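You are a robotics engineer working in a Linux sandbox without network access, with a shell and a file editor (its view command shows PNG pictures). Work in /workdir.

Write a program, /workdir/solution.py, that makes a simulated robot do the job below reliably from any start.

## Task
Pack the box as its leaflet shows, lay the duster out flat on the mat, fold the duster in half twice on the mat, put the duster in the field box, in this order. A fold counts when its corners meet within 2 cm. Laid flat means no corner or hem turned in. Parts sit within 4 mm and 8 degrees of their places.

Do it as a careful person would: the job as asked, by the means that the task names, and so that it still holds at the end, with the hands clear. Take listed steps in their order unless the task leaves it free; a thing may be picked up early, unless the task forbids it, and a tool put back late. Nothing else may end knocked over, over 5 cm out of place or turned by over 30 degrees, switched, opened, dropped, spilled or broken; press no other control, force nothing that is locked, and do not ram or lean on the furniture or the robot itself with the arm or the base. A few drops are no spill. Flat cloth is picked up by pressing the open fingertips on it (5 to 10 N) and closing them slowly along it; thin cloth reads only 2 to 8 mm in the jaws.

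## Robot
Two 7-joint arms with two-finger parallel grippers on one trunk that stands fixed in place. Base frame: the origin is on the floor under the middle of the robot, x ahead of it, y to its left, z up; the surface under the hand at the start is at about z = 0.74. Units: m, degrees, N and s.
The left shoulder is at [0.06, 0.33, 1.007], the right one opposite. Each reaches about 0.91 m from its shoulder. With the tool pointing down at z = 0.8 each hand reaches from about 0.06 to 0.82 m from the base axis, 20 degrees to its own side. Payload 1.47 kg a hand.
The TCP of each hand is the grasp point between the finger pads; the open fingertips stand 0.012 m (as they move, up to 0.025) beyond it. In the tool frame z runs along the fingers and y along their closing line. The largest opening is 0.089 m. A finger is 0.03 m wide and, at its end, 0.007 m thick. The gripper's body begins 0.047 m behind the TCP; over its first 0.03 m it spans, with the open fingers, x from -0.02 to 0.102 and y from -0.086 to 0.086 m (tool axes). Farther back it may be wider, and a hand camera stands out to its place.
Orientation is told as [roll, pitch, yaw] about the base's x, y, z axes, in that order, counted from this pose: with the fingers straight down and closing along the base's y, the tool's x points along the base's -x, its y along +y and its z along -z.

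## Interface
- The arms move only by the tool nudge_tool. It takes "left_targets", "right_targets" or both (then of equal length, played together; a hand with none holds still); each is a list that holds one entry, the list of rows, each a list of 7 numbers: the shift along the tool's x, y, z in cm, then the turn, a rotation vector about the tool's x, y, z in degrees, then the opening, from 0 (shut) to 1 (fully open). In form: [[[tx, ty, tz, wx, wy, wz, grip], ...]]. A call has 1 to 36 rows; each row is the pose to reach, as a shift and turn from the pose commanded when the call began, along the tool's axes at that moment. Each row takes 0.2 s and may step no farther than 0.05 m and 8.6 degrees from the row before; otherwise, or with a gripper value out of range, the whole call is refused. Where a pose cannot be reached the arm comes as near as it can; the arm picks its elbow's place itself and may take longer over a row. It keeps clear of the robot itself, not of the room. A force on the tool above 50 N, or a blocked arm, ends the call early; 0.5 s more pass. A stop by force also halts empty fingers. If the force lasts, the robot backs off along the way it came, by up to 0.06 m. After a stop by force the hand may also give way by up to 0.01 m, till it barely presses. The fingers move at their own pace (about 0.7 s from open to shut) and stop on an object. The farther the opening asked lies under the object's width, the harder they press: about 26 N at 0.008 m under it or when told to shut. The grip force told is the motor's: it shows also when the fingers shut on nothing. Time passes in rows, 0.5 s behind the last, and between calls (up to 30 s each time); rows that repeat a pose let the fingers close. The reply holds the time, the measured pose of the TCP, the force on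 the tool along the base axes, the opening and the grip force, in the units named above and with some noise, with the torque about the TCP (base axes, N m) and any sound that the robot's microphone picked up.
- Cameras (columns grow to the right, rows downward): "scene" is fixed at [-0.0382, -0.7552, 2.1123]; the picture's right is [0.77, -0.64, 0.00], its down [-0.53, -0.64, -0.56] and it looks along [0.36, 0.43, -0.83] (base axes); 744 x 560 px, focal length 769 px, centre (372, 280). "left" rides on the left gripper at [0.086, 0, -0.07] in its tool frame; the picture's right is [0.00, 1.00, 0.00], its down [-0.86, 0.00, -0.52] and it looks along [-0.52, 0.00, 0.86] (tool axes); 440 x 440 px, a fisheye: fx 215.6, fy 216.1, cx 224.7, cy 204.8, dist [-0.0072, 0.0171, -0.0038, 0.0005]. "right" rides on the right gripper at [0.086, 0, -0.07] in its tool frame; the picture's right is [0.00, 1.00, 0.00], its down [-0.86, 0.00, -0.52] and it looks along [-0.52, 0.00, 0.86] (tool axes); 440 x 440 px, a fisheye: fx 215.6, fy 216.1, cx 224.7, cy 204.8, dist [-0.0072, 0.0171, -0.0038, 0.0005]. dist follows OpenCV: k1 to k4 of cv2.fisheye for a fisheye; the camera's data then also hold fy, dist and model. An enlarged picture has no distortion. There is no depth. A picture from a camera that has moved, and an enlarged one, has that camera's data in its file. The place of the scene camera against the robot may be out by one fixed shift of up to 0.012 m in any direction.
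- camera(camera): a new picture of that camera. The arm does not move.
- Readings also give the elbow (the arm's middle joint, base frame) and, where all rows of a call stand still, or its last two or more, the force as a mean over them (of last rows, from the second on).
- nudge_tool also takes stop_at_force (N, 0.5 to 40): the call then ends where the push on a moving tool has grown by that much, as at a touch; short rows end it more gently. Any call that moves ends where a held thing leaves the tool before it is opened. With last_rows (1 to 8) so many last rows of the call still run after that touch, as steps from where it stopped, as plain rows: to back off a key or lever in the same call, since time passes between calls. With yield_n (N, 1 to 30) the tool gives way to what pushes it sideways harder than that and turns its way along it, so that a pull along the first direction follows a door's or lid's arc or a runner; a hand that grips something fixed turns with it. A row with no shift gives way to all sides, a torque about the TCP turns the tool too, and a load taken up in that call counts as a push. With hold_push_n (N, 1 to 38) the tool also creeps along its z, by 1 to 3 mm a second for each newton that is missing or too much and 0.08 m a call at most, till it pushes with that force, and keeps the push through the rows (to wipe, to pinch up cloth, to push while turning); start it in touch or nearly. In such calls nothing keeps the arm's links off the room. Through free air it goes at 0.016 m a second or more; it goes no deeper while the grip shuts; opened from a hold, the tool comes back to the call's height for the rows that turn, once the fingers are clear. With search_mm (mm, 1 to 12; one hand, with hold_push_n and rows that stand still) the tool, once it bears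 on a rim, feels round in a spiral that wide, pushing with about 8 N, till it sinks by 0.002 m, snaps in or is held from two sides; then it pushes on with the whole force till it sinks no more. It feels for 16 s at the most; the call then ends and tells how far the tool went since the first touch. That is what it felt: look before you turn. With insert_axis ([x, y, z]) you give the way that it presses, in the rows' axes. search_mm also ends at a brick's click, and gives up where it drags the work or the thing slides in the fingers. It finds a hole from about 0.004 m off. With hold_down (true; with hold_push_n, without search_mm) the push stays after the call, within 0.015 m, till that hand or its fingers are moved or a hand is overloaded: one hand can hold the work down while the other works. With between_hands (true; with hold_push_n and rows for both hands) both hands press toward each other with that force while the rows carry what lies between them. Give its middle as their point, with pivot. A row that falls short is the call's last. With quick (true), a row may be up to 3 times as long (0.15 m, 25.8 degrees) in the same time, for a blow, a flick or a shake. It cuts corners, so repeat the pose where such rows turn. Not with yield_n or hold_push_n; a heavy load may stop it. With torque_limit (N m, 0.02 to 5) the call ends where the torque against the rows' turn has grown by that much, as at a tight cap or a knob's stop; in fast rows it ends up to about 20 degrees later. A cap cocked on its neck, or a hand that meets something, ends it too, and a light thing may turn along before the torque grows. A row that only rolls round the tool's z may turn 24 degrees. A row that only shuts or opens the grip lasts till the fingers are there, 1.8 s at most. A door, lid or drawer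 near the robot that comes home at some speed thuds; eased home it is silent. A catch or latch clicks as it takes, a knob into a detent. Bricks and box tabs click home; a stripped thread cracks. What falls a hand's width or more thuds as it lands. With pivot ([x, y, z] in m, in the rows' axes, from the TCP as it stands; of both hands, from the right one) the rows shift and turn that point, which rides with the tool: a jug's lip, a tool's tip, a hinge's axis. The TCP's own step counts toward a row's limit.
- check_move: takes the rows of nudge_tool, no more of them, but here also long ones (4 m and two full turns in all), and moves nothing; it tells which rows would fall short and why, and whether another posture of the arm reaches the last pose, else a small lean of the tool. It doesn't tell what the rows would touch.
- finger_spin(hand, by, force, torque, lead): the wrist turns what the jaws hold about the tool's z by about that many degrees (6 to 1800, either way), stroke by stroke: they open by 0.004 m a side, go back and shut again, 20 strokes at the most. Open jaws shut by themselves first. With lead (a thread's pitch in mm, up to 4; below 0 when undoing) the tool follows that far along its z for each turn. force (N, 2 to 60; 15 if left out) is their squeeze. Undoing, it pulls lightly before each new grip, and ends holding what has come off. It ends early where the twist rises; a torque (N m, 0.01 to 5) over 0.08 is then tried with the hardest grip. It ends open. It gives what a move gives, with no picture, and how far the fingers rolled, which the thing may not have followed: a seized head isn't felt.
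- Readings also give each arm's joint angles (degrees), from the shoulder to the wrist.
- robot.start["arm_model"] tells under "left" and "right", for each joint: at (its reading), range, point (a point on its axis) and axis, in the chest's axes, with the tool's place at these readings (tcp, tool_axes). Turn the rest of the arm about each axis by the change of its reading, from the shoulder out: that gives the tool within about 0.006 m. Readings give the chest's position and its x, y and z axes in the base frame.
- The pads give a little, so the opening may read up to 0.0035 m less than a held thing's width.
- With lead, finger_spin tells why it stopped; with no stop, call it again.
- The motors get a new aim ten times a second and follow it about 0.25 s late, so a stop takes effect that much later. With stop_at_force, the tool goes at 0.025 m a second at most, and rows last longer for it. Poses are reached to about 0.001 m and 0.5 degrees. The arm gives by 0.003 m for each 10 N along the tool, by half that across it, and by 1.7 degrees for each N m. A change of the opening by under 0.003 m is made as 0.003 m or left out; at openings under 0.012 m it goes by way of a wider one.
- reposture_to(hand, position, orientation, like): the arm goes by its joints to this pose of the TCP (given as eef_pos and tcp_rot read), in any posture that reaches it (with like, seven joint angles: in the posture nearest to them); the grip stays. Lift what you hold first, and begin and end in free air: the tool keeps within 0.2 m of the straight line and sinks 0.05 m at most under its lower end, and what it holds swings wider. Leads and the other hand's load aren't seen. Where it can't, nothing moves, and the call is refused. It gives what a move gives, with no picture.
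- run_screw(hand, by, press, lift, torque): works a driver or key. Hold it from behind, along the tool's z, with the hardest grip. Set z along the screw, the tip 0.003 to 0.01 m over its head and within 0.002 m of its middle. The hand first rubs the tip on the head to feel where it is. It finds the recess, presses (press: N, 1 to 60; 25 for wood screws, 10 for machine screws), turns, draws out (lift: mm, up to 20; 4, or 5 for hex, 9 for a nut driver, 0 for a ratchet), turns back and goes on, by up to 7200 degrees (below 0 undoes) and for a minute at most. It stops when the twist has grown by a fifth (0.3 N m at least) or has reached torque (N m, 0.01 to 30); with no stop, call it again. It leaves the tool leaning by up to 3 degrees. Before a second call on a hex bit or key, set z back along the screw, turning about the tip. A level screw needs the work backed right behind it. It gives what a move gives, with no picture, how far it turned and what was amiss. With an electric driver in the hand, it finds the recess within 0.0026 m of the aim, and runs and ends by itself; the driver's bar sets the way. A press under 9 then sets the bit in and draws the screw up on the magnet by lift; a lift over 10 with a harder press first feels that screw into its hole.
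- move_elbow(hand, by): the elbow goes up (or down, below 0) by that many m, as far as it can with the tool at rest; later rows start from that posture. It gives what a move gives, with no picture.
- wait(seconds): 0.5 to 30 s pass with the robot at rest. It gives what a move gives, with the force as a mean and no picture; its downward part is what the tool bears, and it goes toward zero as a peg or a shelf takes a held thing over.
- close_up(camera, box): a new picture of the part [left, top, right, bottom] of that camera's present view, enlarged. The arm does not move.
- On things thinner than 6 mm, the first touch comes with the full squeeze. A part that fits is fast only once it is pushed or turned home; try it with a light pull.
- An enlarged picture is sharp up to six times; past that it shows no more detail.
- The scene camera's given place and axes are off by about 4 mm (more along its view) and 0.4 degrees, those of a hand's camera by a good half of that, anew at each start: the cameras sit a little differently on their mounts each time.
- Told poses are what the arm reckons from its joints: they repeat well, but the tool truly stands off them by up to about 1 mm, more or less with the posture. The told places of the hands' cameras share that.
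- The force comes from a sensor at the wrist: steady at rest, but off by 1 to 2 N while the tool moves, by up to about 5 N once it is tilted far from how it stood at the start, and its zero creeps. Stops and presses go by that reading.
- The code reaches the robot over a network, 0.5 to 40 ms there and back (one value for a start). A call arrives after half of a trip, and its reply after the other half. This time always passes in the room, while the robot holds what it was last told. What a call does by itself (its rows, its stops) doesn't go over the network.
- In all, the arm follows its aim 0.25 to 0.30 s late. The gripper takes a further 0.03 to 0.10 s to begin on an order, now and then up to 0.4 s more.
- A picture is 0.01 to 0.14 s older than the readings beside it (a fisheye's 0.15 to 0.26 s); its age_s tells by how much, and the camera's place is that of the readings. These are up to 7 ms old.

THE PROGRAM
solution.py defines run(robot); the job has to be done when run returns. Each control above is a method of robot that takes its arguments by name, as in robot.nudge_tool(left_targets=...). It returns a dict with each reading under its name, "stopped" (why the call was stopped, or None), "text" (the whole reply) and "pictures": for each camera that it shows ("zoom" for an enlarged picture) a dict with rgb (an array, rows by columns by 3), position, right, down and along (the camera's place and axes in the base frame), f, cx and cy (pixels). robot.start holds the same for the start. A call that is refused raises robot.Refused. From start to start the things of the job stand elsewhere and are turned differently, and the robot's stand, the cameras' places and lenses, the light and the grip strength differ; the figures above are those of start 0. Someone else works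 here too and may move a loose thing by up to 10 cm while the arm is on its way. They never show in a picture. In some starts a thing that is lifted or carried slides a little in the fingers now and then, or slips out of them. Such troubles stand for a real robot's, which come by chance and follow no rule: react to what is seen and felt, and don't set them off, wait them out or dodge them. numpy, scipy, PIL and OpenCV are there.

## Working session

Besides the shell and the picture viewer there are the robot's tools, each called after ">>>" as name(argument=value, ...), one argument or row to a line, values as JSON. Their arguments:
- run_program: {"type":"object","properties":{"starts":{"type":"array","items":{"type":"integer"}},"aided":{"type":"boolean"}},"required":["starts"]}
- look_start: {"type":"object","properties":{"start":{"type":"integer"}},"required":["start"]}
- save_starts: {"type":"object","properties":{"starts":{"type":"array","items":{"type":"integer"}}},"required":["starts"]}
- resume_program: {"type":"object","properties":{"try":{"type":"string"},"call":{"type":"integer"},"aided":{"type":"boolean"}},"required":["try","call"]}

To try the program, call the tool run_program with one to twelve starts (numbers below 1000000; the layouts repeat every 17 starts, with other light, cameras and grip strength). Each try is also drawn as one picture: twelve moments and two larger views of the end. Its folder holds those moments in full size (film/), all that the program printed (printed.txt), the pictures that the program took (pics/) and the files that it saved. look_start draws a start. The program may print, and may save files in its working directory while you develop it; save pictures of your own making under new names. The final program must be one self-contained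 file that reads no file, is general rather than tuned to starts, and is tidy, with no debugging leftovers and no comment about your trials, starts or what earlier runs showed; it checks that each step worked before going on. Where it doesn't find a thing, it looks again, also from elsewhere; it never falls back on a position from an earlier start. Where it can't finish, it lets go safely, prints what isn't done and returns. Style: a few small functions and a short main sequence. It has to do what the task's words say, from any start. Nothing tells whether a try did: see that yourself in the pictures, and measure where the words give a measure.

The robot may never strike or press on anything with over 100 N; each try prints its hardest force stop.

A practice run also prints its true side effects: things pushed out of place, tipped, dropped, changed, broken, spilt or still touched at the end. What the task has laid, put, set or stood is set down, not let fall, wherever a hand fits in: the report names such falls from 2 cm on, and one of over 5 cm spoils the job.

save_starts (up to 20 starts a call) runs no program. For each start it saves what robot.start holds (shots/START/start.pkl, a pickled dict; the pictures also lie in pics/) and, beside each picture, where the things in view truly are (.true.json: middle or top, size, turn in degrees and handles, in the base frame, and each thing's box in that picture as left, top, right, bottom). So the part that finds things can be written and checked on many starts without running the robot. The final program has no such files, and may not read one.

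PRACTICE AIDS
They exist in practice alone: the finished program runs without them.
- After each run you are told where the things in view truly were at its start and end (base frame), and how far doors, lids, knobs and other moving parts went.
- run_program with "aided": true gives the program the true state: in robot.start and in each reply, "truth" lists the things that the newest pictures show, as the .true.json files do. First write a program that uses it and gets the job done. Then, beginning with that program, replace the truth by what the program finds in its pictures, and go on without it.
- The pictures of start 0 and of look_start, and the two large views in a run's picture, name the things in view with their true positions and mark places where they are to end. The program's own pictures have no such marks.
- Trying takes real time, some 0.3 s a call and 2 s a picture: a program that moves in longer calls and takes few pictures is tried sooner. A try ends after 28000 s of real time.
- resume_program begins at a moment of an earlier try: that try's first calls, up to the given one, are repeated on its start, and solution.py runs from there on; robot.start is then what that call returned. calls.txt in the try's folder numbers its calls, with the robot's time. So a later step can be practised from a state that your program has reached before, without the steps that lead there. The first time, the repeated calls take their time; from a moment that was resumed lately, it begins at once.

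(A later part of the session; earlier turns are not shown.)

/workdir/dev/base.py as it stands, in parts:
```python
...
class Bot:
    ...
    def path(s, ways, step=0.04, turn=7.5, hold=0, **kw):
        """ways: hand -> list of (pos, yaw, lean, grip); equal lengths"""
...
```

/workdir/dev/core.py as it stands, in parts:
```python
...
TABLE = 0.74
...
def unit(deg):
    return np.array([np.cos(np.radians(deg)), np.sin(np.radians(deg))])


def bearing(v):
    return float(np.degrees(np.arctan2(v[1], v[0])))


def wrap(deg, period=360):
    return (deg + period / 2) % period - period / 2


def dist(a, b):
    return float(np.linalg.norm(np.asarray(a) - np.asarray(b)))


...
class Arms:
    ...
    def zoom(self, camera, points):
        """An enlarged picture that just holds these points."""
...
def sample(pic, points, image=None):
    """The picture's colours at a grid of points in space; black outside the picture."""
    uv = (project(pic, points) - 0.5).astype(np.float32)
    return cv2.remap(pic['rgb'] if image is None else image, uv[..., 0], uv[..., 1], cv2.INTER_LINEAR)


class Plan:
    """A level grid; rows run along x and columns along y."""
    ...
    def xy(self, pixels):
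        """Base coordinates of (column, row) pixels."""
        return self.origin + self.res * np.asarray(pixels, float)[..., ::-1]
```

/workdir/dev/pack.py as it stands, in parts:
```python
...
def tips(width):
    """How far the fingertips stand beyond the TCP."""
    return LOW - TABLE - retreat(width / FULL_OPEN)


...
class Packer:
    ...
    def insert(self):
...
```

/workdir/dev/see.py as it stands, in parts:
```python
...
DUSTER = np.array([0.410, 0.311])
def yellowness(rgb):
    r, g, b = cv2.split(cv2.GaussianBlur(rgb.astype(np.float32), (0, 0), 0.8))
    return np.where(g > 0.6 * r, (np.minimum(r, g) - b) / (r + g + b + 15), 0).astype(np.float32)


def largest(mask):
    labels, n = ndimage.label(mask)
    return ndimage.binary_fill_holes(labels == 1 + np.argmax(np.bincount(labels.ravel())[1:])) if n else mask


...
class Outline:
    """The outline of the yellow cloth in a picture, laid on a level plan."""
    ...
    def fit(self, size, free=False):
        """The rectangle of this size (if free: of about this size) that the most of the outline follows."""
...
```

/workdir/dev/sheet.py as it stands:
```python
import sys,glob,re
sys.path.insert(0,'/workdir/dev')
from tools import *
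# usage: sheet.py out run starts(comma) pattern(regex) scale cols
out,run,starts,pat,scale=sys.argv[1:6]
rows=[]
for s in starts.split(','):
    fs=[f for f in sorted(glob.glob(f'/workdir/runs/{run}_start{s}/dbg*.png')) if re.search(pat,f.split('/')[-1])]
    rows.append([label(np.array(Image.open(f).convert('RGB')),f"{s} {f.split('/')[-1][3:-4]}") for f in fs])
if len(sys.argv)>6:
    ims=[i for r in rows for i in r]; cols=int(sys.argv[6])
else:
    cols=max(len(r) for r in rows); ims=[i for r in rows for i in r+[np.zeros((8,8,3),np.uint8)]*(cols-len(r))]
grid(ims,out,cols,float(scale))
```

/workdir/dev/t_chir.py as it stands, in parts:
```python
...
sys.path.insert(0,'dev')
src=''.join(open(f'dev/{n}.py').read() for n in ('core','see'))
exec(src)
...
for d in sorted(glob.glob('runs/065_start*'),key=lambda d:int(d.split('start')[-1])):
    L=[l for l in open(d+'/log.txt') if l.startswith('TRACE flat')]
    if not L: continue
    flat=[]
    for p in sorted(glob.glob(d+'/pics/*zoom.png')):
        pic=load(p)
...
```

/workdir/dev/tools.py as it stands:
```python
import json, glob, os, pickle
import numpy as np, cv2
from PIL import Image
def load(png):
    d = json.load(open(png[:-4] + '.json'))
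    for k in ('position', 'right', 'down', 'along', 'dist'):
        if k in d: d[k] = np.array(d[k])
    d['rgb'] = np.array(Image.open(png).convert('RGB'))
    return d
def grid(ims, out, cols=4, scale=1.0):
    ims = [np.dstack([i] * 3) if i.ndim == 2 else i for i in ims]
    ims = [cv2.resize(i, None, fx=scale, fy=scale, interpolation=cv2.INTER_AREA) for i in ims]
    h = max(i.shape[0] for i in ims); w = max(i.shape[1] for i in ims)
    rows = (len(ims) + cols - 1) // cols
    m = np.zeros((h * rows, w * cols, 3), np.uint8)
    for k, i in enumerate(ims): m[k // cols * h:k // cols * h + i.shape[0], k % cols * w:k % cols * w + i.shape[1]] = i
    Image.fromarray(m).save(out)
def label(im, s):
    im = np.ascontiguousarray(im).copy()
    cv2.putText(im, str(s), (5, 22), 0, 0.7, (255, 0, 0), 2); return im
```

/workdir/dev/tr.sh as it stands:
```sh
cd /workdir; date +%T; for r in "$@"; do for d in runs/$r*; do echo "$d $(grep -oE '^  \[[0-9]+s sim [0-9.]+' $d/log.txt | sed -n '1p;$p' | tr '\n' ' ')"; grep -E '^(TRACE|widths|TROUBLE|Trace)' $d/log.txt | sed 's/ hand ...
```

View /workdir/tmp/m.png

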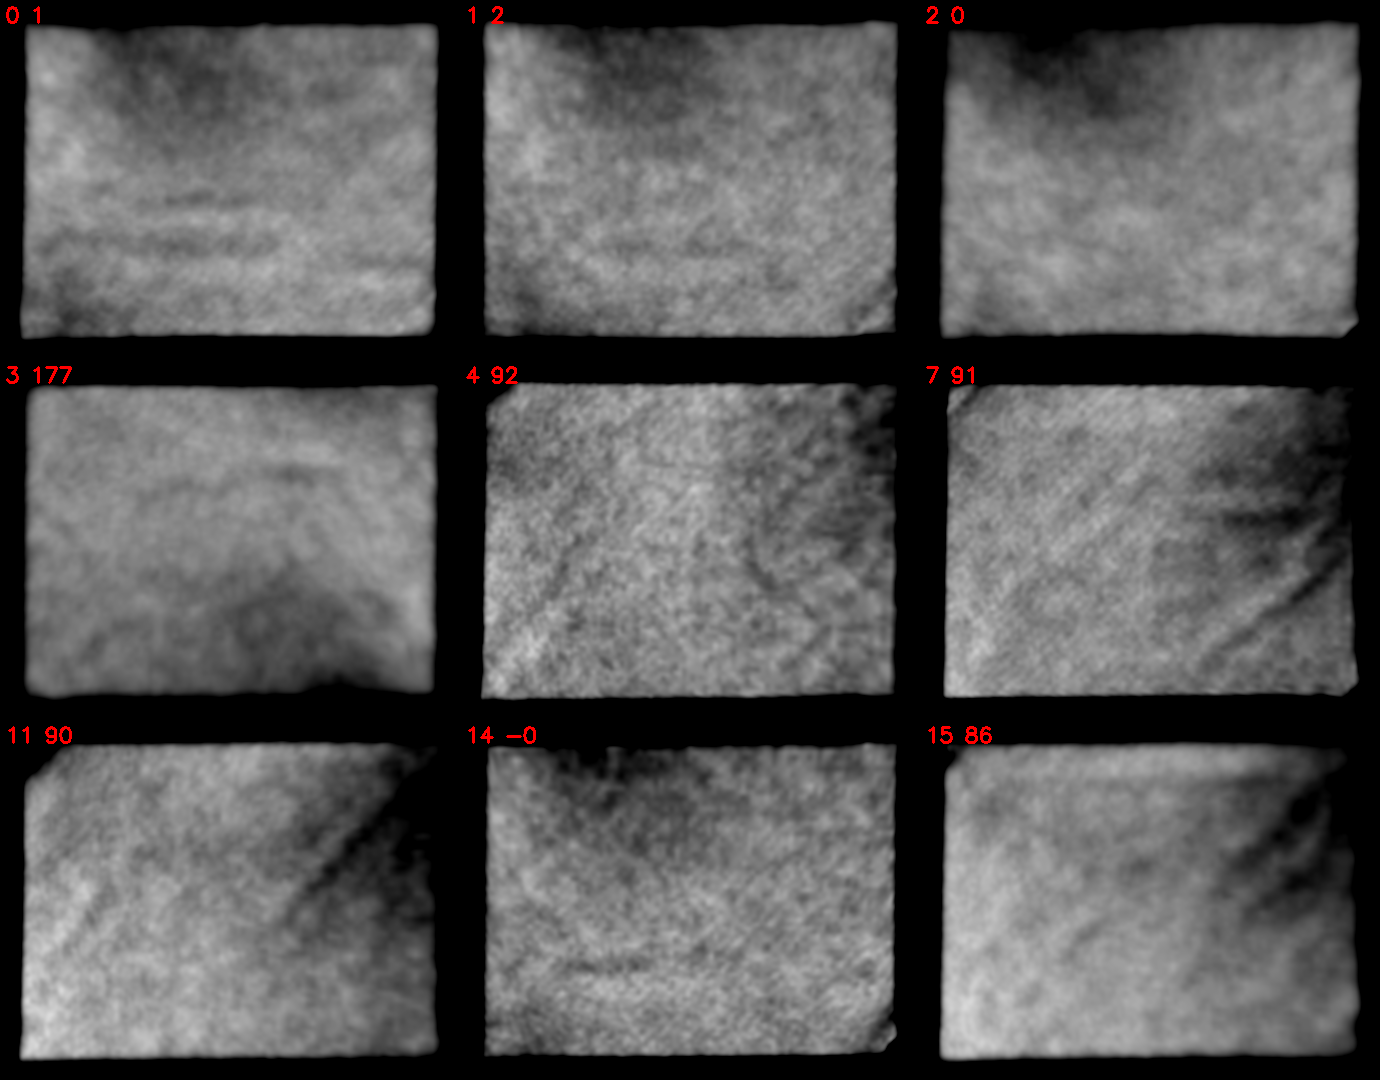

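```bash
cd /workdir && cat > dev/t_chir2.py <<'EOF'
import sys,pickle,glob,re,ast
sys.path.insert(0,'dev')
src=''.join(open(f'dev/{n}.py').read() for n in ('core','see'))
exec(src)
from tools import load,grid,label
np.set_printoptions(precision=1,suppress=True,linewidth=200)
for d in sorted(glob.glob('runs/06[45]_start*')+glob.glob('runs/054_start*'),key=lambda d:(d[:8],int(d.split('start')[-1]))):
    L=[l for l in open(d+'/log.txt') if l.startswith('TRACE flat')]
    if not L: continue
    C=np.array(ast.literal_eval(L[0][L[0].index('[['):L[0].index(' hands')]))
    views={}
    for p in sorted(glob.glob(d+'/pics/*zoom.png')):
        pic=load(p)
        if abs(pic['position'][2]-1.175)<0.008:
            try: o=Outline(pic,Plan(np.array([0.51,0.06]),(0.33,0.36),TABLE+0.004))
            except Trouble: continue
            if o.area/DUSTER.prod()>0.975: views.setdefault(pic['along'][1]>0,(p,pic,o))
    if len(views)<2: continue
    out=[];sk=[];tips=[]
    for p,pic,o in views.values():
        r=o.fit(DUSTER,True); a=55+wrap(r.angle-55,180); A=np.array([unit(a),unit(a+90)]); R=(o.rim-r.centre)@A.T; h=r.size/2
        s=0
        for ax in (0,1):
            for sg in (-1,1):
                e=R[(sg*R[:,ax]>0.85*h[ax])&(abs(R[:,1-ax])<h[1-ax]-0.015)]
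                s+=np.polyfit(e[:,1-ax],e[:,ax],1)[0]/2
        sk.append(np.degrees(s))
        T=np.array([o.rim[np.argmax(R@np.array(k))] for k in ((1,1),(-1,-1),(1,-1),(-1,1))])
        out.append(1000*(dist(T[0],T[1])-dist(T[2],T[3]))); tips.append((pic['position'],T))
    # triangulate
    P=[]
    for i in range(4):
        M=np.zeros((3,3));b=np.zeros(3)
        for c,T in tips:
            v=np.r_[T[i],TABLE+0.004]-c; v/=np.linalg.norm(v); Q=np.eye(3)-np.outer(v,v); M+=Q;b+=Q@c
        P.append(np.linalg.solve(M,b))
    P=np.array(P)
    tr=[np.linalg.norm((C[0]-C[2])[:2])-np.linalg.norm((C[1]-C[3])[:2]), int(np.sign(C[0,0]*C[0,1]))]
    print(d[5:],'true',round(tr[0]*tr[1]),'skew',np.array(sk),round(np.mean(sk),2),'diag',np.array(out),round(np.mean(out),1),'tri',round(1000*(dist(P[0,:2],P[1,:2])-dist(P[2,:2],P[3,:2])),1),(P[:,2]-TABLE)*1000)
EOF
python3 dev/t_chir2.py
```

```text
065_start0 true 15 skew [1.3 1.4] 1.36 diag [6.2 6.2] 6.2 tri 12.3 [-2.2 -5.8  2.  -0.6]
065_start1 true 11 skew [0.5 0.4] 0.42 diag [6.5 7. ] 6.8 tri 10.0 [1.4 3.3 8.9 0.7]
065_start2 true 19 skew [1.1 1.2] 1.13 diag [12.3 18.5] 15.4 tri 7.9 [  1.8  -0.7 -11.8  -1.2]
065_start3 true 10 skew [0.9 0.8] 0.89 diag [4.3 5.9] 5.1 tri 7.7 [12.9 19.3 21.7 14.9]
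065_start4 true 16 skew [1.1 1.2] 1.18 diag [ 7.5 13.7] 10.6 tri 12.7 [ 1.4  3.2 -1.7  9.2]
065_start7 true 15 skew [0.  0.1] 0.05 diag [8.5 5.5] 7.0 tri 14.5 [ 1.  -3.2 11.9 -2.3]
065_start11 true 16 skew [0.9 0.9] 0.9 diag [ 4.  17.2] 10.6 tri 22.7 [-1.9 -9.  -4.1 14.4]
065_start14 true 23 skew [0.8 0.9] 0.84 diag [14.6 17.6] 16.1 tri 20.7 [ 9.3 12.2 20.8  9.8]
065_start15 true 19 skew [1.  0.8] 0.91 diag [9.5 4.8] 7.2 tri 16.9 [-3.7  3.5 10.7  5.4]
```

```bash
cd /workdir && python3 - <<'EOF'
import glob,ast,re,numpy as np
for d in sorted(glob.glob('runs/065_start*'),key=lambda d:int(d.split('start')[-1])):
    print(d); last=None
    for l in open(d+'/log.txt'):
        if 'TRUTH' in l: last=np.array(ast.literal_eval(l[l.index('[['):l.index(' open')]))
        if l.startswith('REPORT') and last is not None:
            print('   ',l.split()[1].ljust(9),l.split()[2],l.split()[5],' '.join(f'({c[0]:.2f},{c[1]:.2f},{(c[2]-0.74)*1000:.0f})' for c in last))
        if l.startswith('HOLD'): print('      ',re.sub(r'np.float64|\.\d{4,}','',l.strip())[:110])
        if l.startswith('TRACE flat'): break
EOF
```

```text
runs/065_start0
    None      5 0.205 (0.65,0.17,1) (0.60,0.09,14) (0.76,-0.01,60) (0.74,0.16,5)
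    unfurled  144 0.815 (0.36,0.22,1) (0.53,0.25,7) (0.60,-0.16,4) (0.28,-0.16,10)
       HOLD 0.013 ({'left': 89, 'right': 89}, 0.38, 1)
    redrawn   178 1.002 (0.28,-0.13,1) (0.27,0.17,8) (0.68,0.19,1) (0.67,-0.12,10)
    ironed    200 1.013 (0.27,-0.14,1) (0.27,0.17,7) (0.69,0.18,1) (0.69,-0.13,9)
runs/065_start1
    None      4 0.184 (0.54,0.16,1) (0.50,0.10,7) (0.70,-0.06,1) (0.59,0.12,9)
    unfurled  118 0.818 (0.30,0.22,1) (0.49,0.16,1) (0.59,-0.17,1) (0.28,-0.15,18)
       HOLD 0.013 ({'left': 92, 'right': 92}, 0.38, 1)
    redrawn   151 0.997 (0.28,-0.13,10) (0.27,0.17,1) (0.68,0.18,1) (0.67,-0.12,6)
    ironed    174 1.023 (0.28,-0.13,6) (0.27,0.18,1) (0.69,0.20,1) (0.69,-0.11,12)
runs/065_start2
    None      5 0.191 (0.57,0.29,1) (0.53,0.23,13) (0.71,0.06,4) (0.61,0.26,23)
    unfurled  130 0.867 (0.27,0.32,11) (0.53,0.32,2) (0.57,-0.09,7) (0.27,-0.06,6)
       HOLD 0.029 ({'left': 93, 'right': 93}, 0.38, 1)
    redrawn   161 0.978 (0.26,-0.05,2) (0.27,0.26,2) (0.65,0.25,2) (0.66,-0.04,4)
    ironed    185 1.018 (0.27,-0.07,2) (0.27,0.24,1) (0.69,0.24,7) (0.68,-0.06,1)
runs/065_start3
    None      5 0.184 (0.60,0.09,1) (0.57,0.02,7) (0.78,-0.11,6) (0.72,0.08,1)
    unfurled  128 0.833 (0.32,0.20,1) (0.50,0.26,3) (0.59,-0.14,4) (0.28,-0.15,12)
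       HOLD 0.017 ({'left': 87, 'right': 87}, 0.38, 1)
    redrawn   164 0.987 (0.25,-0.09,18) (0.27,0.22,3) (0.68,0.19,1) (0.65,-0.11,15)
    ironed    188 1.0 (0.25,-0.10,6) (0.27,0.21,3) (0.69,0.19,1) (0.66,-0.12,13)
runs/065_start4
    None      5 0.176 (0.62,0.11,1) (0.60,0.02,8) (0.80,-0.07,1) (0.64,0.08,44)
    unfurled  127 0.975 (0.27,0.23,8) (0.57,0.24,1) (0.60,-0.17,7) (0.29,-0.16,17)
    ironed    152 1.025 (0.25,0.22,5) (0.56,0.23,1) (0.57,-0.19,6) (0.27,-0.19,18)
runs/065_start6
    None      4 0.183 (0.60,0.09,1) (0.56,0.02,7) (0.76,-0.08,23) (0.62,0.07,41)
    unfurled  153 0.378 (0.43,-0.03,14) (0.30,0.23,17) (0.30,-0.16,15) (0.54,-0.13,10)
    unfurled  309 0.39 (0.23,-0.15,13) (0.45,-0.01,8) (0.36,0.02,28) (0.21,0.21,1)
    unfurled  453 0.386 (0.29,-0.16,17) (0.53,-0.11,1) (0.40,0.01,24) (0.28,0.19,1)
runs/065_start7
    None      5 0.183 (0.53,0.15,1) (0.48,0.08,8) (0.68,-0.08,1) (0.57,0.13,7)
    unfurled  100 0.671 (0.31,0.21,8) (0.40,0.26,4) (0.58,-0.10,10) (0.29,-0.17,11)
       HOLD 0.031 ({'left': -26, 'right': -26}, 0.29, 1)
    redrawn   125 0.975 (0.37,0.22,1) (0.67,0.21,1) (0.69,-0.18,1) (0.39,-0.18,15)
    ironed    148 0.991 (0.37,0.23,1) (0.68,0.23,1) (0.69,-0.18,1) (0.38,-0.18,6)
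runs/065_start8
    None      6 0.174 (0.62,0.20,1) (0.57,0.12,11) (0.78,0.00,1) (0.67,0.12,51)
    failed    100 0.298 (0.47,0.29,3) (0.44,0.27,1) (0.48,-0.12,1) (0.45,-0.06,30)
    failed    136 0.161 (0.58,0.33,7) (0.50,0.34,1) (0.39,0.34,7) (0.38,0.36,12)
    unfurled  238 0.384 (0.28,-0.06,9) (0.57,-0.01,12) (0.38,0.06,6) (0.33,0.32,7)
    unfurled  361 0.419 (0.37,0.02,16) (0.33,0.28,7) (0.29,-0.12,1) (0.53,-0.12,10)
runs/065_start11
    None      5 0.179 (0.55,0.13,1) (0.51,0.06,1) (0.72,-0.07,11) (0.62,0.10,1)
    unfurled  125 0.928 (0.31,0.20,11) (0.57,0.23,1) (0.59,-0.19,1) (0.28,-0.16,24)
       HOLD 0.031 ({'left': -2, 'right': -2}, 0.29, 1)
    redrawn   153 1.014 (0.36,0.23,16) (0.66,0.23,1) (0.67,-0.18,1) (0.37,-0.17,26)
    ironed    176 1.033 (0.35,0.23,9) (0.67,0.23,1) (0.67,-0.18,1) (0.36,-0.17,23)
runs/065_start13
    None      5 0.193 (0.56,0.11,1) (0.53,0.05,1) (0.74,-0.06,1) (0.61,0.10,1)
    unfurled  150 0.428 (0.37,-0.00,29) (0.29,0.22,9) (0.28,-0.14,13) (0.55,-0.10,1)
    unfurled  259 0.377 (0.44,0.00,21) (0.30,0.22,7) (0.29,-0.16,25) (0.52,-0.09,9)
    unfurled  360 0.573 (0.32,0.21,1) (0.27,-0.01,8) (0.58,-0.16,1) (0.27,-0.16,19)
runs/065_start14
    None      4 0.197 (0.55,0.16,1) (0.51,0.10,4) (0.70,-0.05,2) (0.59,0.11,62)
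    unfurled  119 0.79 (0.33,0.24,1) (0.46,0.26,1) (0.58,-0.13,1) (0.27,-0.14,1)
       HOLD 0.033 ({'left': 87, 'right': 87}, 0.38, 1)
    redrawn   151 0.94 (0.26,-0.09,10) (0.27,0.22,1) (0.65,0.20,1) (0.66,-0.08,2)
    ironed    174 0.999 (0.27,-0.10,6) (0.27,0.22,1) (0.69,0.22,3) (0.67,-0.08,1)
runs/065_start15
    None      6 0.163 (0.55,0.11,1) (0.52,0.04,5) (0.74,-0.09,1) (0.59,0.06,41)
    unfurled  152 0.363 (0.44,-0.02,21) (0.30,0.22,8) (0.32,-0.16,14) (0.52,-0.15,19)
    unfurled  294 0.901 (0.57,-0.20,3) (0.26,-0.16,2) (0.28,0.20,10) (0.55,0.19,20)
       HOLD 0.051 ({'left': -3, 'right': -3}, 0.29, 1)
    redrawn   322 0.993 (0.67,-0.18,1) (0.38,-0.15,3) (0.39,0.25,1) (0.68,0.20,20)
    ironed    344 1.021 (0.69,-0.19,1) (0.38,-0.17,7) (0.40,0.25,1) (0.71,0.22,18)
```

```bash
cd /workdir && awk '/sim (8[4-9]|9[0-9]|1[0-3][0-9])\./ || /^(TROUBLE|short|hang|stretched|REPORT|ELBOW|widths)/ || /NOTE/' runs/065_start8/log.txt | sed -n 1,75p | sed -E 's/ F \[[^]]*\]//g; s/\[[0-9]+s sim/[/; s/, /,/g' | cut -c1-260 | tail -48
```

```text
  [ 113.8] 11 rows l [0.4708,0.0907,0.7681] [0.6,-0.3,-89.6] w 0.0058 e [0.18,0.24,1.26] q7 117 | r [0.4197,-0.2558,1.02] [-0.1,-0.1,-179.9] w 0.089 e [-0.01,-0.26,1.29] q7 -1
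widths {'left': 0.0058}
  [ 119.5] 25 rows l [0.4604,0.0632,1.284] [5.5,7.9,-179.8] w 0.0032 e [0.14,0.28,1.29] q7 33 | r [0.4505,-0.2359,1.04] [-0.2,-27.7,90.0] w 0.089 e [0.03,-0.27,1.3] q7 71
hang 0.22
  [ 124.7] 19 rows l [0.4599,0.3758,0.8351] [-0.1,0.1,-180.0] w 0.0035 e [0.11,0.34,1.3] q7 -6 | r [0.4594,-0.056,1.0401] [0.3,-0.2,90.1] w 0.089 e [0.08,-0.26,1.29] q7 116
  [ 125.9] 3 rows l [0.4599,0.3757,0.8351] [-0.1,0.1,-180.0] w 0.0035 e [0.11,0.34,1.3] q7 -6 | r [0.4593,-0.0563,1.0399] [-0.2,0.0,90.2] w 0.089 e [0.08,-0.26,1.29] q7 116
  [ 127.8] 5 rows l [0.4598,0.376,0.8353] [-0.1,0.1,-180.0] w 0.0035 e [0.11,0.34,1.3] q7 -6 | r [0.3694,0.2698,0.859] [0.0,0.0,-177.8] w 0.0448 e [0.12,-0.08,1.15] q7 47
  NOTE ['right hand out of reach,approached as far as the arm can: row 5 (row 5: the arm would meet the other arm; short by 0.01 m and 2.0 degrees)']
  [ 128.6] 3 rows l [0.4599,0.3757,0.8352] [-0.1,0.1,-180.0] w 0.0035 e [0.11,0.34,1.3] q7 -6 | r [0.3697,0.2693,0.8547] [0.0,0.0,-177.9] w 0.0448 e [0.12,-0.08,1.15] q7 47
  NOTE ['right hand out of reach,approached as far as the arm can: row 1 (row 1: the arm would meet the other arm; short by 0.032 m and 1.0 degrees)']
short {'right': (array([  0.37 ,  0.269,  0.855,182.1  ,  0.   ,  0.   ,  0.5  ]),array([  0.367,  0.277,  0.765,184.439,  0.   ,  0.   ,  0.5  ]))}
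TROUBLE a hand was stopped on its way
  [ 129.6] 15 rows l [0.4599,0.3757,0.8352] [-0.1,0.1,-180.0] w 0.0035 e [0.11,0.34,1.3] q7 -6 | r [0.3696,0.2693,0.8647] [0.0,0.0,-177.9] w 0.0448 e [0.12,-0.08,1.15] q7 47
  NOTE ['right hand out of reach,approached as far as the arm can: row 1 (row 1: the arm would meet the other arm; short by 0.021 m and 0.0 degrees)']
short {'right': (array([  0.37 ,  0.269,  0.865,182.1  ,  0.   ,  0.   ,  1.   ]),array([  0.42 , -0.256,  1.02 ,180.   ,  0.   ,  0.   ,  1.   ]))}
  [ 131.1] 14 rows l [0.4603,0.3138,0.9506] [-0.1,0.1,180.0] w 0.0035 e [0.05,0.36,1.3] q7 7 | r [0.3694,0.2693,0.8648] [0.0,0.1,-177.9] w 0.0448 e [0.12,-0.08,1.15] q7 47
  NOTE ['left hand out of reach,approached as far as the arm can: row 5 (row 5: the arm would meet the other arm; short by 0.017 m and 0.0 degrees)']
short {'left': (array([  0.46 ,  0.314,  0.951,180.   ,  0.1  ,  0.1  ,  0.   ]),array([  0.46 ,  0.099,  0.784,180.   ,  0.   ,  0.   ,  0.   ]))}
  [ 132.1] 1 rows l [0.4603,0.3139,0.9507] [-0.1,0.2,180.0] w 0.0182 e [0.05,0.36,1.3] q7 7 | r [0.3695,0.2692,0.8649] [0.0,0.1,-177.9] w 0.0448 e [0.12,-0.08,1.15] q7 47
  [ 133.3] 3 rows l [0.4598,0.3141,1.0401] [-0.1,0.2,-180.0] w 0.0182 e [0.03,0.36,1.3] q7 8 | r [0.3694,0.2693,0.8649] [0.0,0.1,-177.9] w 0.0448 e [0.12,-0.08,1.15] q7 47
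  [ 135.9] 9 rows l [0.5027,0.1633,1.1199] [-0.1,-0.1,-89.9] w 0.0883 e [0.11,0.31,1.3] q7 111 | r [0.42,-0.2558,1.021] [0.2,-0.3,179.9] w 0.089 e [0.06,-0.49,1.26] q7 39
REPORT failed 136 s share 0.161 off 117 gaps [313,19,338,87] true [338,62,347,134] 0.18 0.826
ELBOW right [0.0211,-0.4,1.2941] 137.4
  [ 138.2] 1 rows l [0.5026,0.1632,1.1199] [-0.1,-0.1,-90.0] w 0.0883 e [0.11,0.31,1.3] q7 111 | r [0.4197,-0.2556,1.0201] [-0.1,0.4,179.9] w 0.089 e [0.02,-0.4,1.29] q7 22
  [ 139.8] 4 rows l [0.3611,0.3019,0.8547] [0.0,0.1,-90.2] w 0.0528 e [-0.0,0.36,1.3] q7 101 | r [0.4198,-0.2553,1.02] [-0.1,0.4,179.9] w 0.089 e [0.02,-0.4,1.29] q7 22
widths {'left': 0.0045}
hang 0.40200000000000036
widths {'right': 0.0045}
hang 0.5040000000000004
widths {'left': 0.0029}
  NOTE ["stopped in row 13 (right hand): the force on the tool changed by as much as was asked; the commanded pose now lies on the row's line,as far along as "]
short {'left': (array([  0.651,  0.337,  1.032,179.8  , -0.1  ,  0.1  ,  0.   ]),array([  0.65 ,  0.356,  1.034,180.   ,  0.   ,  0.   ,  0.   ])),'right': (array([  0.65 , -0.139,  1.034,179.9  ,  0.099, -0.3  ,  0.   ]),array([  0.65 , -0.158,  1.034,180.   
stretched 0.444 0.476
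widths {'right': 0.0019}
  NOTE ["stopped in row 17 (right hand): the force on the tool changed by as much as was asked; the commanded pose now lies on the row's line,as far along as "]
short {'left': (array([  0.65 ,  0.277,  1.078,225.1  , -0.071, -0.071,  0.   ]),array([  0.65 ,  0.285,  1.079,225.   ,  0.   ,  0.   ,  0.   ])),'right': (array([  0.649, -0.078,  1.078,315.27 ,  4.306,  1.644,  0.   ]),array([  0.65 , -0.087,  1.079,315.   
stretched 0.302 0.355
REPORT unfurled 238 s share 0.384 off 150 gaps [253,52,67,12] true [242,43,71,11] 0.4 0.785
widths {'left': 0.008}
hang 0.22
widths {'right': 0.0045}
hang 0.4200000000000004
widths {'left': 0.0019}
hang 0.5500000000000005
ELBOW right [0.0271,-0.3921,1.2959] 295.4
widths {'right': 0.0035}
  NOTE ["stopped in row 11 (left hand): the force on the tool changed by as much as was asked; the commanded pose now lies on the row's line,as far along as t"]
short {'left': (array([  0.649,  0.352,  1.034,180.   , -0.   ,  0.1  ,  0.   ]),array([  0.65 ,  0.379,  1.034,180.   ,  0.   ,  0.   ,  0.   ])),'right': (array([  0.651, -0.153,  1.032,180.   , -0.2  ,  0.1  ,  0.   ]),array([  0.65 , -0.181,  1.034,180.   
```

```bash
cd /workdir && python3 dev/sheet.py tmp/m.png 065 0,1,2,3,4,6,7,8,11,13,14,15 '_W' 0.42 6; ls runs/065_start*/dbg*_W.png | wc -l
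```

```text
19
```

View /workdir/tmp/m.png

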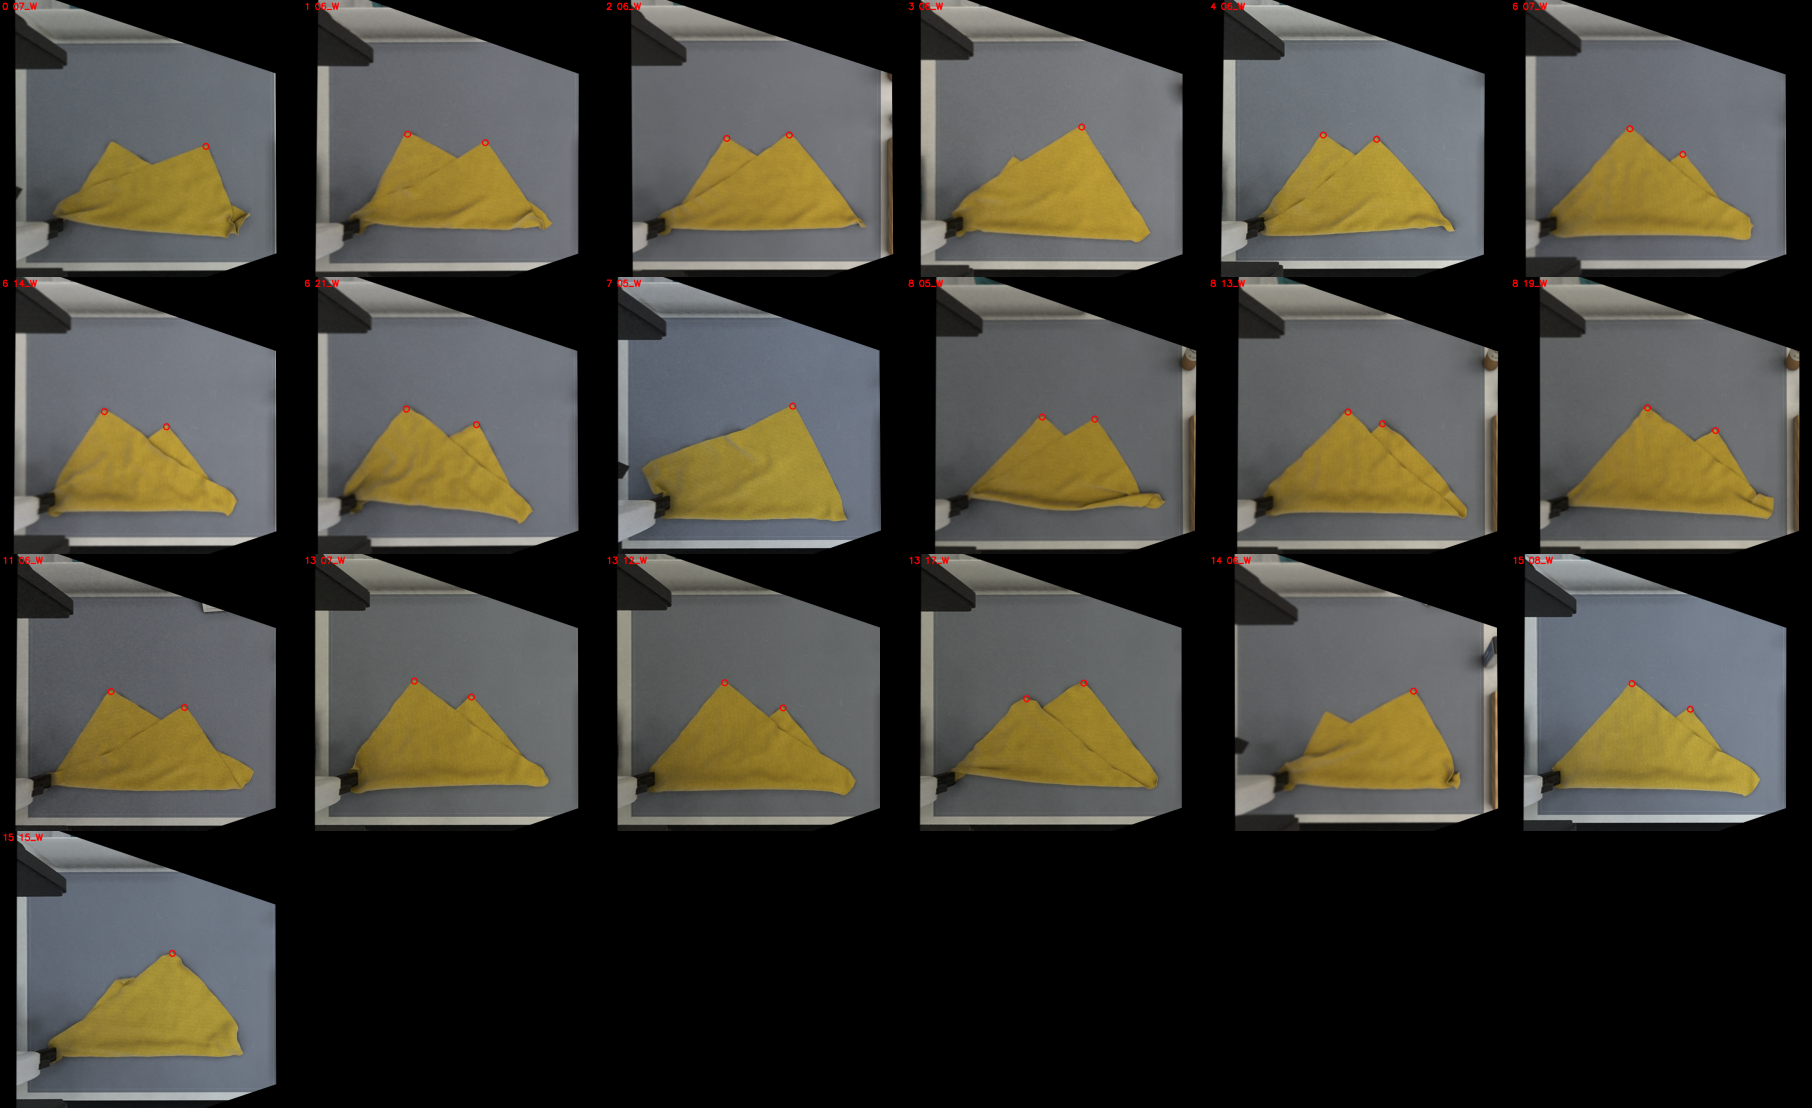

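```bash
cd /workdir && sed -n 1,75p dev/models.py && cat > dev/t_top.py <<'EOF'
import sys,glob
sys.path.insert(0,'dev')
exec(''.join(open(f'dev/{n}.py').read() for n in ('core','see')))
from tools import grid,label
def seam(self, tip, other):
    """How clearly the edge that runs from a tip to the notch before another tip goes on across the cloth."""
    i, j = (np.argmin(np.linalg.norm(self.rim - p, axis=1)) for p in (tip, other))
    between = min((np.roll(self.rim, -a, 0)[:(b - a) % len(self.rim) + 1] for a, b in ((i, j), (j, i))), key=len)
    notch = between[np.argmax(abs((between - tip) @ unit(bearing(other - tip) + 90)))]
    light = cv2.GaussianBlur(np.log(self.image[..., 0] + 10.0), (0, 0), 1)
    s, t = np.meshgrid(np.arange(0.012, 0.07, 0.001), np.arange(-0.008, 0.008, 0.001))
    best = 0
    for way in bearing(notch - tip) + np.arange(-15, 16, 3):
        cells = (notch + s[..., None] * unit(way) + t[..., None] * unit(way + 90) - self.plan.origin) / self.plan.res
        profile = np.median(ndimage.map_coordinates(light, np.moveaxis(cells, -1, 0), order=1), axis=1)
        best = max(best, abs(profile[3:] - profile[:-3]).max())
    return best
tiles=[]
for p in sorted(glob.glob('runs/06[345]_start*/dbg*_W.png')+glob.glob('runs/054_start*/dbg*_W.png')):
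    im=cv2.imread(p)[::-1,::-1,::-1].copy()
    red=(im[...,0]>250)&(im[...,1]<5)
    lab,n=ndimage.label(red)
    if n!=2: continue
    plan=Plan([0.33,0.36],(0.33,0.36))
    T=[plan.xy(np.array(c)[::-1]) for c in ndimage.center_of_mass(red,lab,[1,2])]
    im=cv2.inpaint(im,np.uint8(red),3,cv2.INPAINT_TELEA)
    o=Outline.__new__(Outline); o.plan,o.image=plan,im
    m=largest(ndimage.binary_opening(yellowness(im)>0.13,iterations=2))
    o.rim=plan.xy(max(cv2.findContours(m.astype(np.uint8),cv2.RETR_EXTERNAL,cv2.CHAIN_APPROX_NONE)[0],key=len)[:,0])
    T.sort(key=lambda t:-t[1])
    a,b=seam(o,T[0],T[1]),seam(o,T[1],T[0])
    tiles.append(label(cv2.resize(im[::-1,::-1][280:600,80:680],None,fx=0.5,fy=0.5,interpolation=cv2.INTER_AREA),f"{'L' if a>b else 'R'} {a:.3f} {b:.3f}"))
grid(tiles,'tmp/m.png',6); print(len(tiles))
EOF
python3 dev/t_top.py
```

```text
def stand(a, b, low, high, colour, round_=False, x=0.0):
    """A convex solid of one colour, as (corners, colour)."""
    return prism(a, b, low, high, round_) + [x, 0, 0], colour


class Kind:
    """A kind of part, in its own axes: x through its thin side, z up from its foot. Its marks give it away in a picture."""

    def __init__(self, name, size, shoulder, hold, solids, labels=(), body=(), marks=(), round_=False):
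        self.name, self.size, self.shoulder, self.hold, self.round = name, np.array(size), shoulder, hold, round_
        self.solids, self.labels, self.body = solids, list(labels), list(body)
        self.marks = {solids[0][1]: [solids[0]], **dict(marks)}
        self.corners, self.middle = prism(*size[:2], 0, size[2], round_), np.array([0, 0, size[2] / 2])
        self.skin = np.vstack([beads(ring(*size[:2], z, round_)) for z in np.linspace(0, shoulder, 12)] + [corners for corners, _ in solids])

    def seen(self, pic, place, sunk=0.0):
        """Its solids from back to front, with the labels that face the camera last; without the foot, if that is sunk in foam.
        A body of no clear colour counts only where the part has fallen over."""
        eye = (pic['position'] - place[:3, 3]) @ place[:3, :3]
        labels = [s for s in self.labels if (eye[0] - s[0][0, 0]) * np.sign(s[0][0, 0]) > 0.15 * np.linalg.norm(eye)]
        solids = sorted(self.solids + self.body * (not upright(place)), key=lambda s: -abs((s[0][0, 2] + s[0][-1, 2]) / 2 - eye[2])) + labels
        return [(np.maximum(corners, [-1, -1, sunk]), colour) for corners, colour in solids if corners[-1, 2] > sunk]

    def rests(self, tilt=0, level=0.0, roll=0):
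        """The places in which it has this tilt and roll, and its lowest corner on a level over the table."""
        rest = moved(moved(np.eye(4), [0, 0, 0], [0, tilt, 0]), [0, 0, 0], [0, 0, roll])
        z = TABLE + level - put(rest, self.corners)[:, 2].min()
        return [frame(0, 0, yaw, z) @ rest for yaw in range(0, 360, 5 if tilt else 360 if self.round else 10)]

    def clearance(self, place, points):
        """The least gap between the part at this place and these points."""
        return (abs(put(np.linalg.inv(place), points) - self.middle) - self.size / 2).max(1).min()

    def twins(self, place):
        """The places in which it differs from this one by its label alone."""
        ends = [place, moved(place, 2 * self.middle, [180, 0, 0])]
        return ends + [moved(end, [0, 0, 0], [0, 0, 180]) for end in ends] if len(self.labels) == 1 else [place]


PACK_LABELS, PACK_BODY = [stand(0, 0.026, 0.008, 0.089, 'blue', x=x) for x in (-0.012, 0.012)], [stand(0.0232, 0.0332, 0, 0.1, 'grey')]
PACK = Kind('flight pack', (0.024, 0.034, 0.111), 0.104, 0.078, [stand(0.0085, 0.016, 0.103, 0.1105, 'amber'), stand(0.0222, 0.0322, 0.098, 0.1025, 'black')],
            PACK_LABELS, PACK_BODY, {'blue': PACK_LABELS, 'steel': PACK_BODY})
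GLUE = Kind('glue bottle', (0.03, 0.03, 0.102), 0.065, 0.044, [
    stand(0.0175, 0.0175, 0.071, 0.08, 'red', True), stand(0.004, 0.004, 0.08, 0.102, 'red', True), stand(0.03, 0.03, 0.053, 0.061, 'pale', True),
    stand(0.03, 0.03, 0.0175, 0.053, 'yellow', True), stand(0.03, 0.03, 0, 0.0175, 'pale', True)], round_=True)
TUBE = Kind('propeller tube', (0.036, 0.036, 0.135), 0.135, 0.105, [
    stand(0.036, 0.036, 0.119, 0.135, 'green', True), stand(0.036, 0.036, 0.103, 0.119, 'brown', True),
    stand(0.036, 0.036, 0.054, 0.103, 'pale', True), stand(0.036, 0.036, 0, 0.054, 'brown', True)], round_=True)
CHECKER = Kind('cell checker', (0.016, 0.048, 0.076), 0.076, 0.05, [stand(0.0152, 0.0472, 0, 0.0756, 'orange')], [stand(0, 0.036, 0.042, 0.067, 'dull', x=-0.008)])

MAT, BAY = np.array([0.53, 0.6]), np.array([0.212, 0.256])

# How a fallen part may rest, as (tilt, level over the table).
RESTS = [(0, 0), (0, 0.04), (25, 0), (60, 0), (90, 0), (90, 0.04), (120, 0)]

# The field box as its leaflet shows it: the slots in the foam, in their order, as (part, place across the box).
SLOTS = [(PACK, 0.0982), (PACK, 0.0541), (GLUE, 0.005), (TUBE, -0.0492), (CHECKER, -0.0993)]
BOX, FOAM_X, FOAM_TOP, BOX_FLOOR, BAY_X = np.array([0.272, 0.256, 0.046]), 0.1016, 0.04, 0.006, -0.0315
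RIM = [(ring(*BOX), 'wood')]
FOAM = [(ring(0.0572, 0.244, BOX[2], centre=(FOAM_X, 0)), 'dark')]
HOLES = [(ring(kind.size[1] + 0.002, kind.size[0] + 0.002, FOAM_TOP, centre=(FOAM_X, y)), None) for kind, y in SLOTS]


def resemblance(pic, kind, place, sunk=0.0):
    """How well the picture shows the part's colours at this place, and how well its outlines, both from 0 to 1."""
    solids = kind.seen(pic, place, sunk)
    outlines = [cv2.convexHull(np.float32(project(pic, put(place, corners)) - 0.5))[:, 0] for corners, _ in solids]
    lo, hi = (np.clip(v, 0, pic['rgb'].shape[1::-1]).astype(int) for v in (np.vstack(outlines).min(0), np.vstack(outlines).max(0) + 2))
    if (hi - lo < 4).any():
        return 0, 0
    window, canvas = np.s_[lo[1]:hi[1], lo[0]:hi[0]], np.zeros((hi - lo)[::-1], np.uint8)
    colours = list(dict.fromkeys(colour for _, colour in kind.solids + solids))
    for outline, (_, colour) in zip(outlines, solids):
14
```

View /workdir/tmp/m.png

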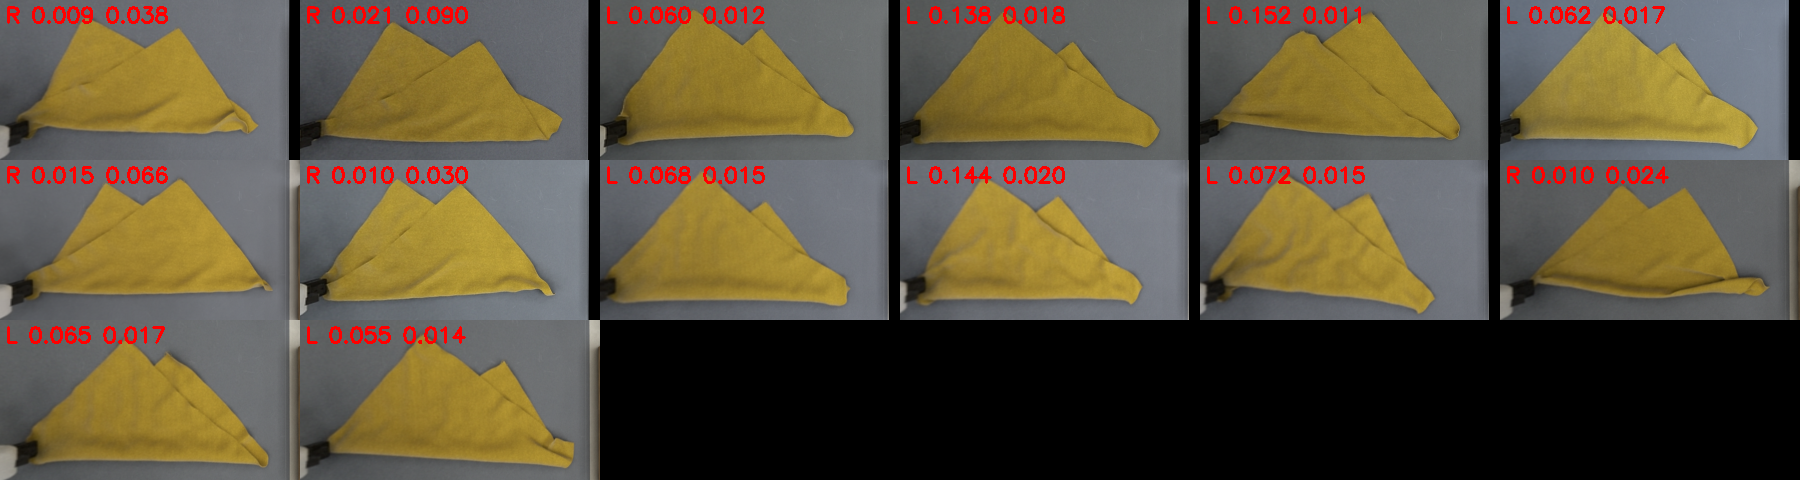

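```bash
cd /workdir && grep -n "def likeness" -A26 dev/fit.py | head -60; grep -n "def colour_gains" -A10 dev/models.py; cat > dev/t_inbox.py <<'EOF'
import sys,pickle,glob
sys.path.insert(0,'dev')
exec(''.join(open(f'dev/{n}.py').read() for n in ('core','see','fit','models')))
from tools import grid,label
tiles=[]
for d in sorted(glob.glob('runs/065_start*'),key=lambda d:int(d.split('start')[-1])):
    try: K=[k for k in pickle.load(open(d+'/data.pkl','rb')) if k['name']=='box']
    except Exception: continue
    if not K: continue
    k=K[0]; pic=k['pic']; c=[t for t in k['things'] if t['name']=='field box' and 'top' in t][0]['top']
    plan=Plan(c,(0.13,0.15),TABLE+0.018)
    im=sample(pic,plan.points); y=sample(pic,plan.points,yellowness(pic['rgb']))
    r,g,b=cv2.split(cv2.GaussianBlur(im.astype(np.float32),(0,0),1))
    q=np.log((r+5)*(b+5)**0.35/(g+5)**1.35)
    tiles+= [label(im,d[-2:]),np.dstack([np.uint8(np.clip(y*700,0,255))]*3),np.dstack([np.uint8(np.clip(100-q*500,0,255))]*3)]
    print(d,np.percentile(y[80:180,90:210],[5,50,95]).round(3),np.percentile(y[24:30,60:240],[5,50,95]).round(3))
grid(tiles,'tmp/m.png',6,0.9)
EOF
python3 dev/t_inbox.py
```

```text
11:def likeness(pic, colour):
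12-    """How much each pixel looks like a colour, from 0 to 1."""
13-    if colour not in pic:
14-        hue, saturation, value = cv2.split(cv2.cvtColor(cv2.GaussianBlur(np.float32(pic['rgb']), (0, 0), 0.7), cv2.COLOR_RGB2HSV))
15-        if colour in HUES:
16-            middle, spread, least = HUES[colour]
17-            like = np.exp(-(wrap(hue - middle) / spread) ** 4) * (4 * saturation / least - 3)
18-        elif colour == 'steel':
19-            # Bluish like the mat, but narrow and brighter than anything bluish around it.
20-            bluish = value * (abs(hue - 222) < 30) * (saturation > 0.05)
21-            around = ndimage.grey_opening(bluish, int(0.055 * pic['f'] / (pic['position'][2] - TABLE)))
22-            like = 7 * (bluish - np.maximum(around, 0.45 * np.percentile(value, 90))) / (value + 1) - 0.5
23-        elif colour in ('pale', 'grey', 'dull'):
24-            like = {'pale': 3.5, 'grey': 4, 'dull': 5}[colour] - 10 * saturation
25-        else:
26-            like = {'black': 4.7, 'dark': 5.8}[colour] - 8 * value / np.percentile(value, 90)
27-        pic[colour] = np.float32(np.clip(like, 0, 1))
28-    return pic[colour]
29-
30-
31-def colour_gains(pic):
32-    """The factors that take the camera's colour cast out, by the pale table in a picture."""
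33-    least = pic['rgb'].min(2)
34-    white = np.median(pic['rgb'][(least >= np.percentile(least, 70)) & (least <= np.percentile(least, 95))], 0)
35-    return np.float32(white.mean() / white)
36-
37-
runs/065_start0 [0.235 0.243 0.249] [0.15  0.158 0.166]
runs/065_start1 [0.229 0.24  0.246] [0.15  0.158 0.165]
runs/065_start2 [0.226 0.24  0.245] [0.147 0.154 0.16 ]
runs/065_start3 [0.237 0.243 0.248] [0.15  0.156 0.163]
runs/065_start4 [0.223 0.241 0.248] [0.144 0.15  0.157]
runs/065_start7 [0.214 0.231 0.237] [0.133 0.143 0.153]
runs/065_start11 [0.226 0.241 0.249] [0.148 0.159 0.171]
runs/065_start14 [0.24  0.245 0.249] [0.155 0.159 0.164]
runs/065_start15 [0.217 0.234 0.239] [0.137 0.142 0.146]
```

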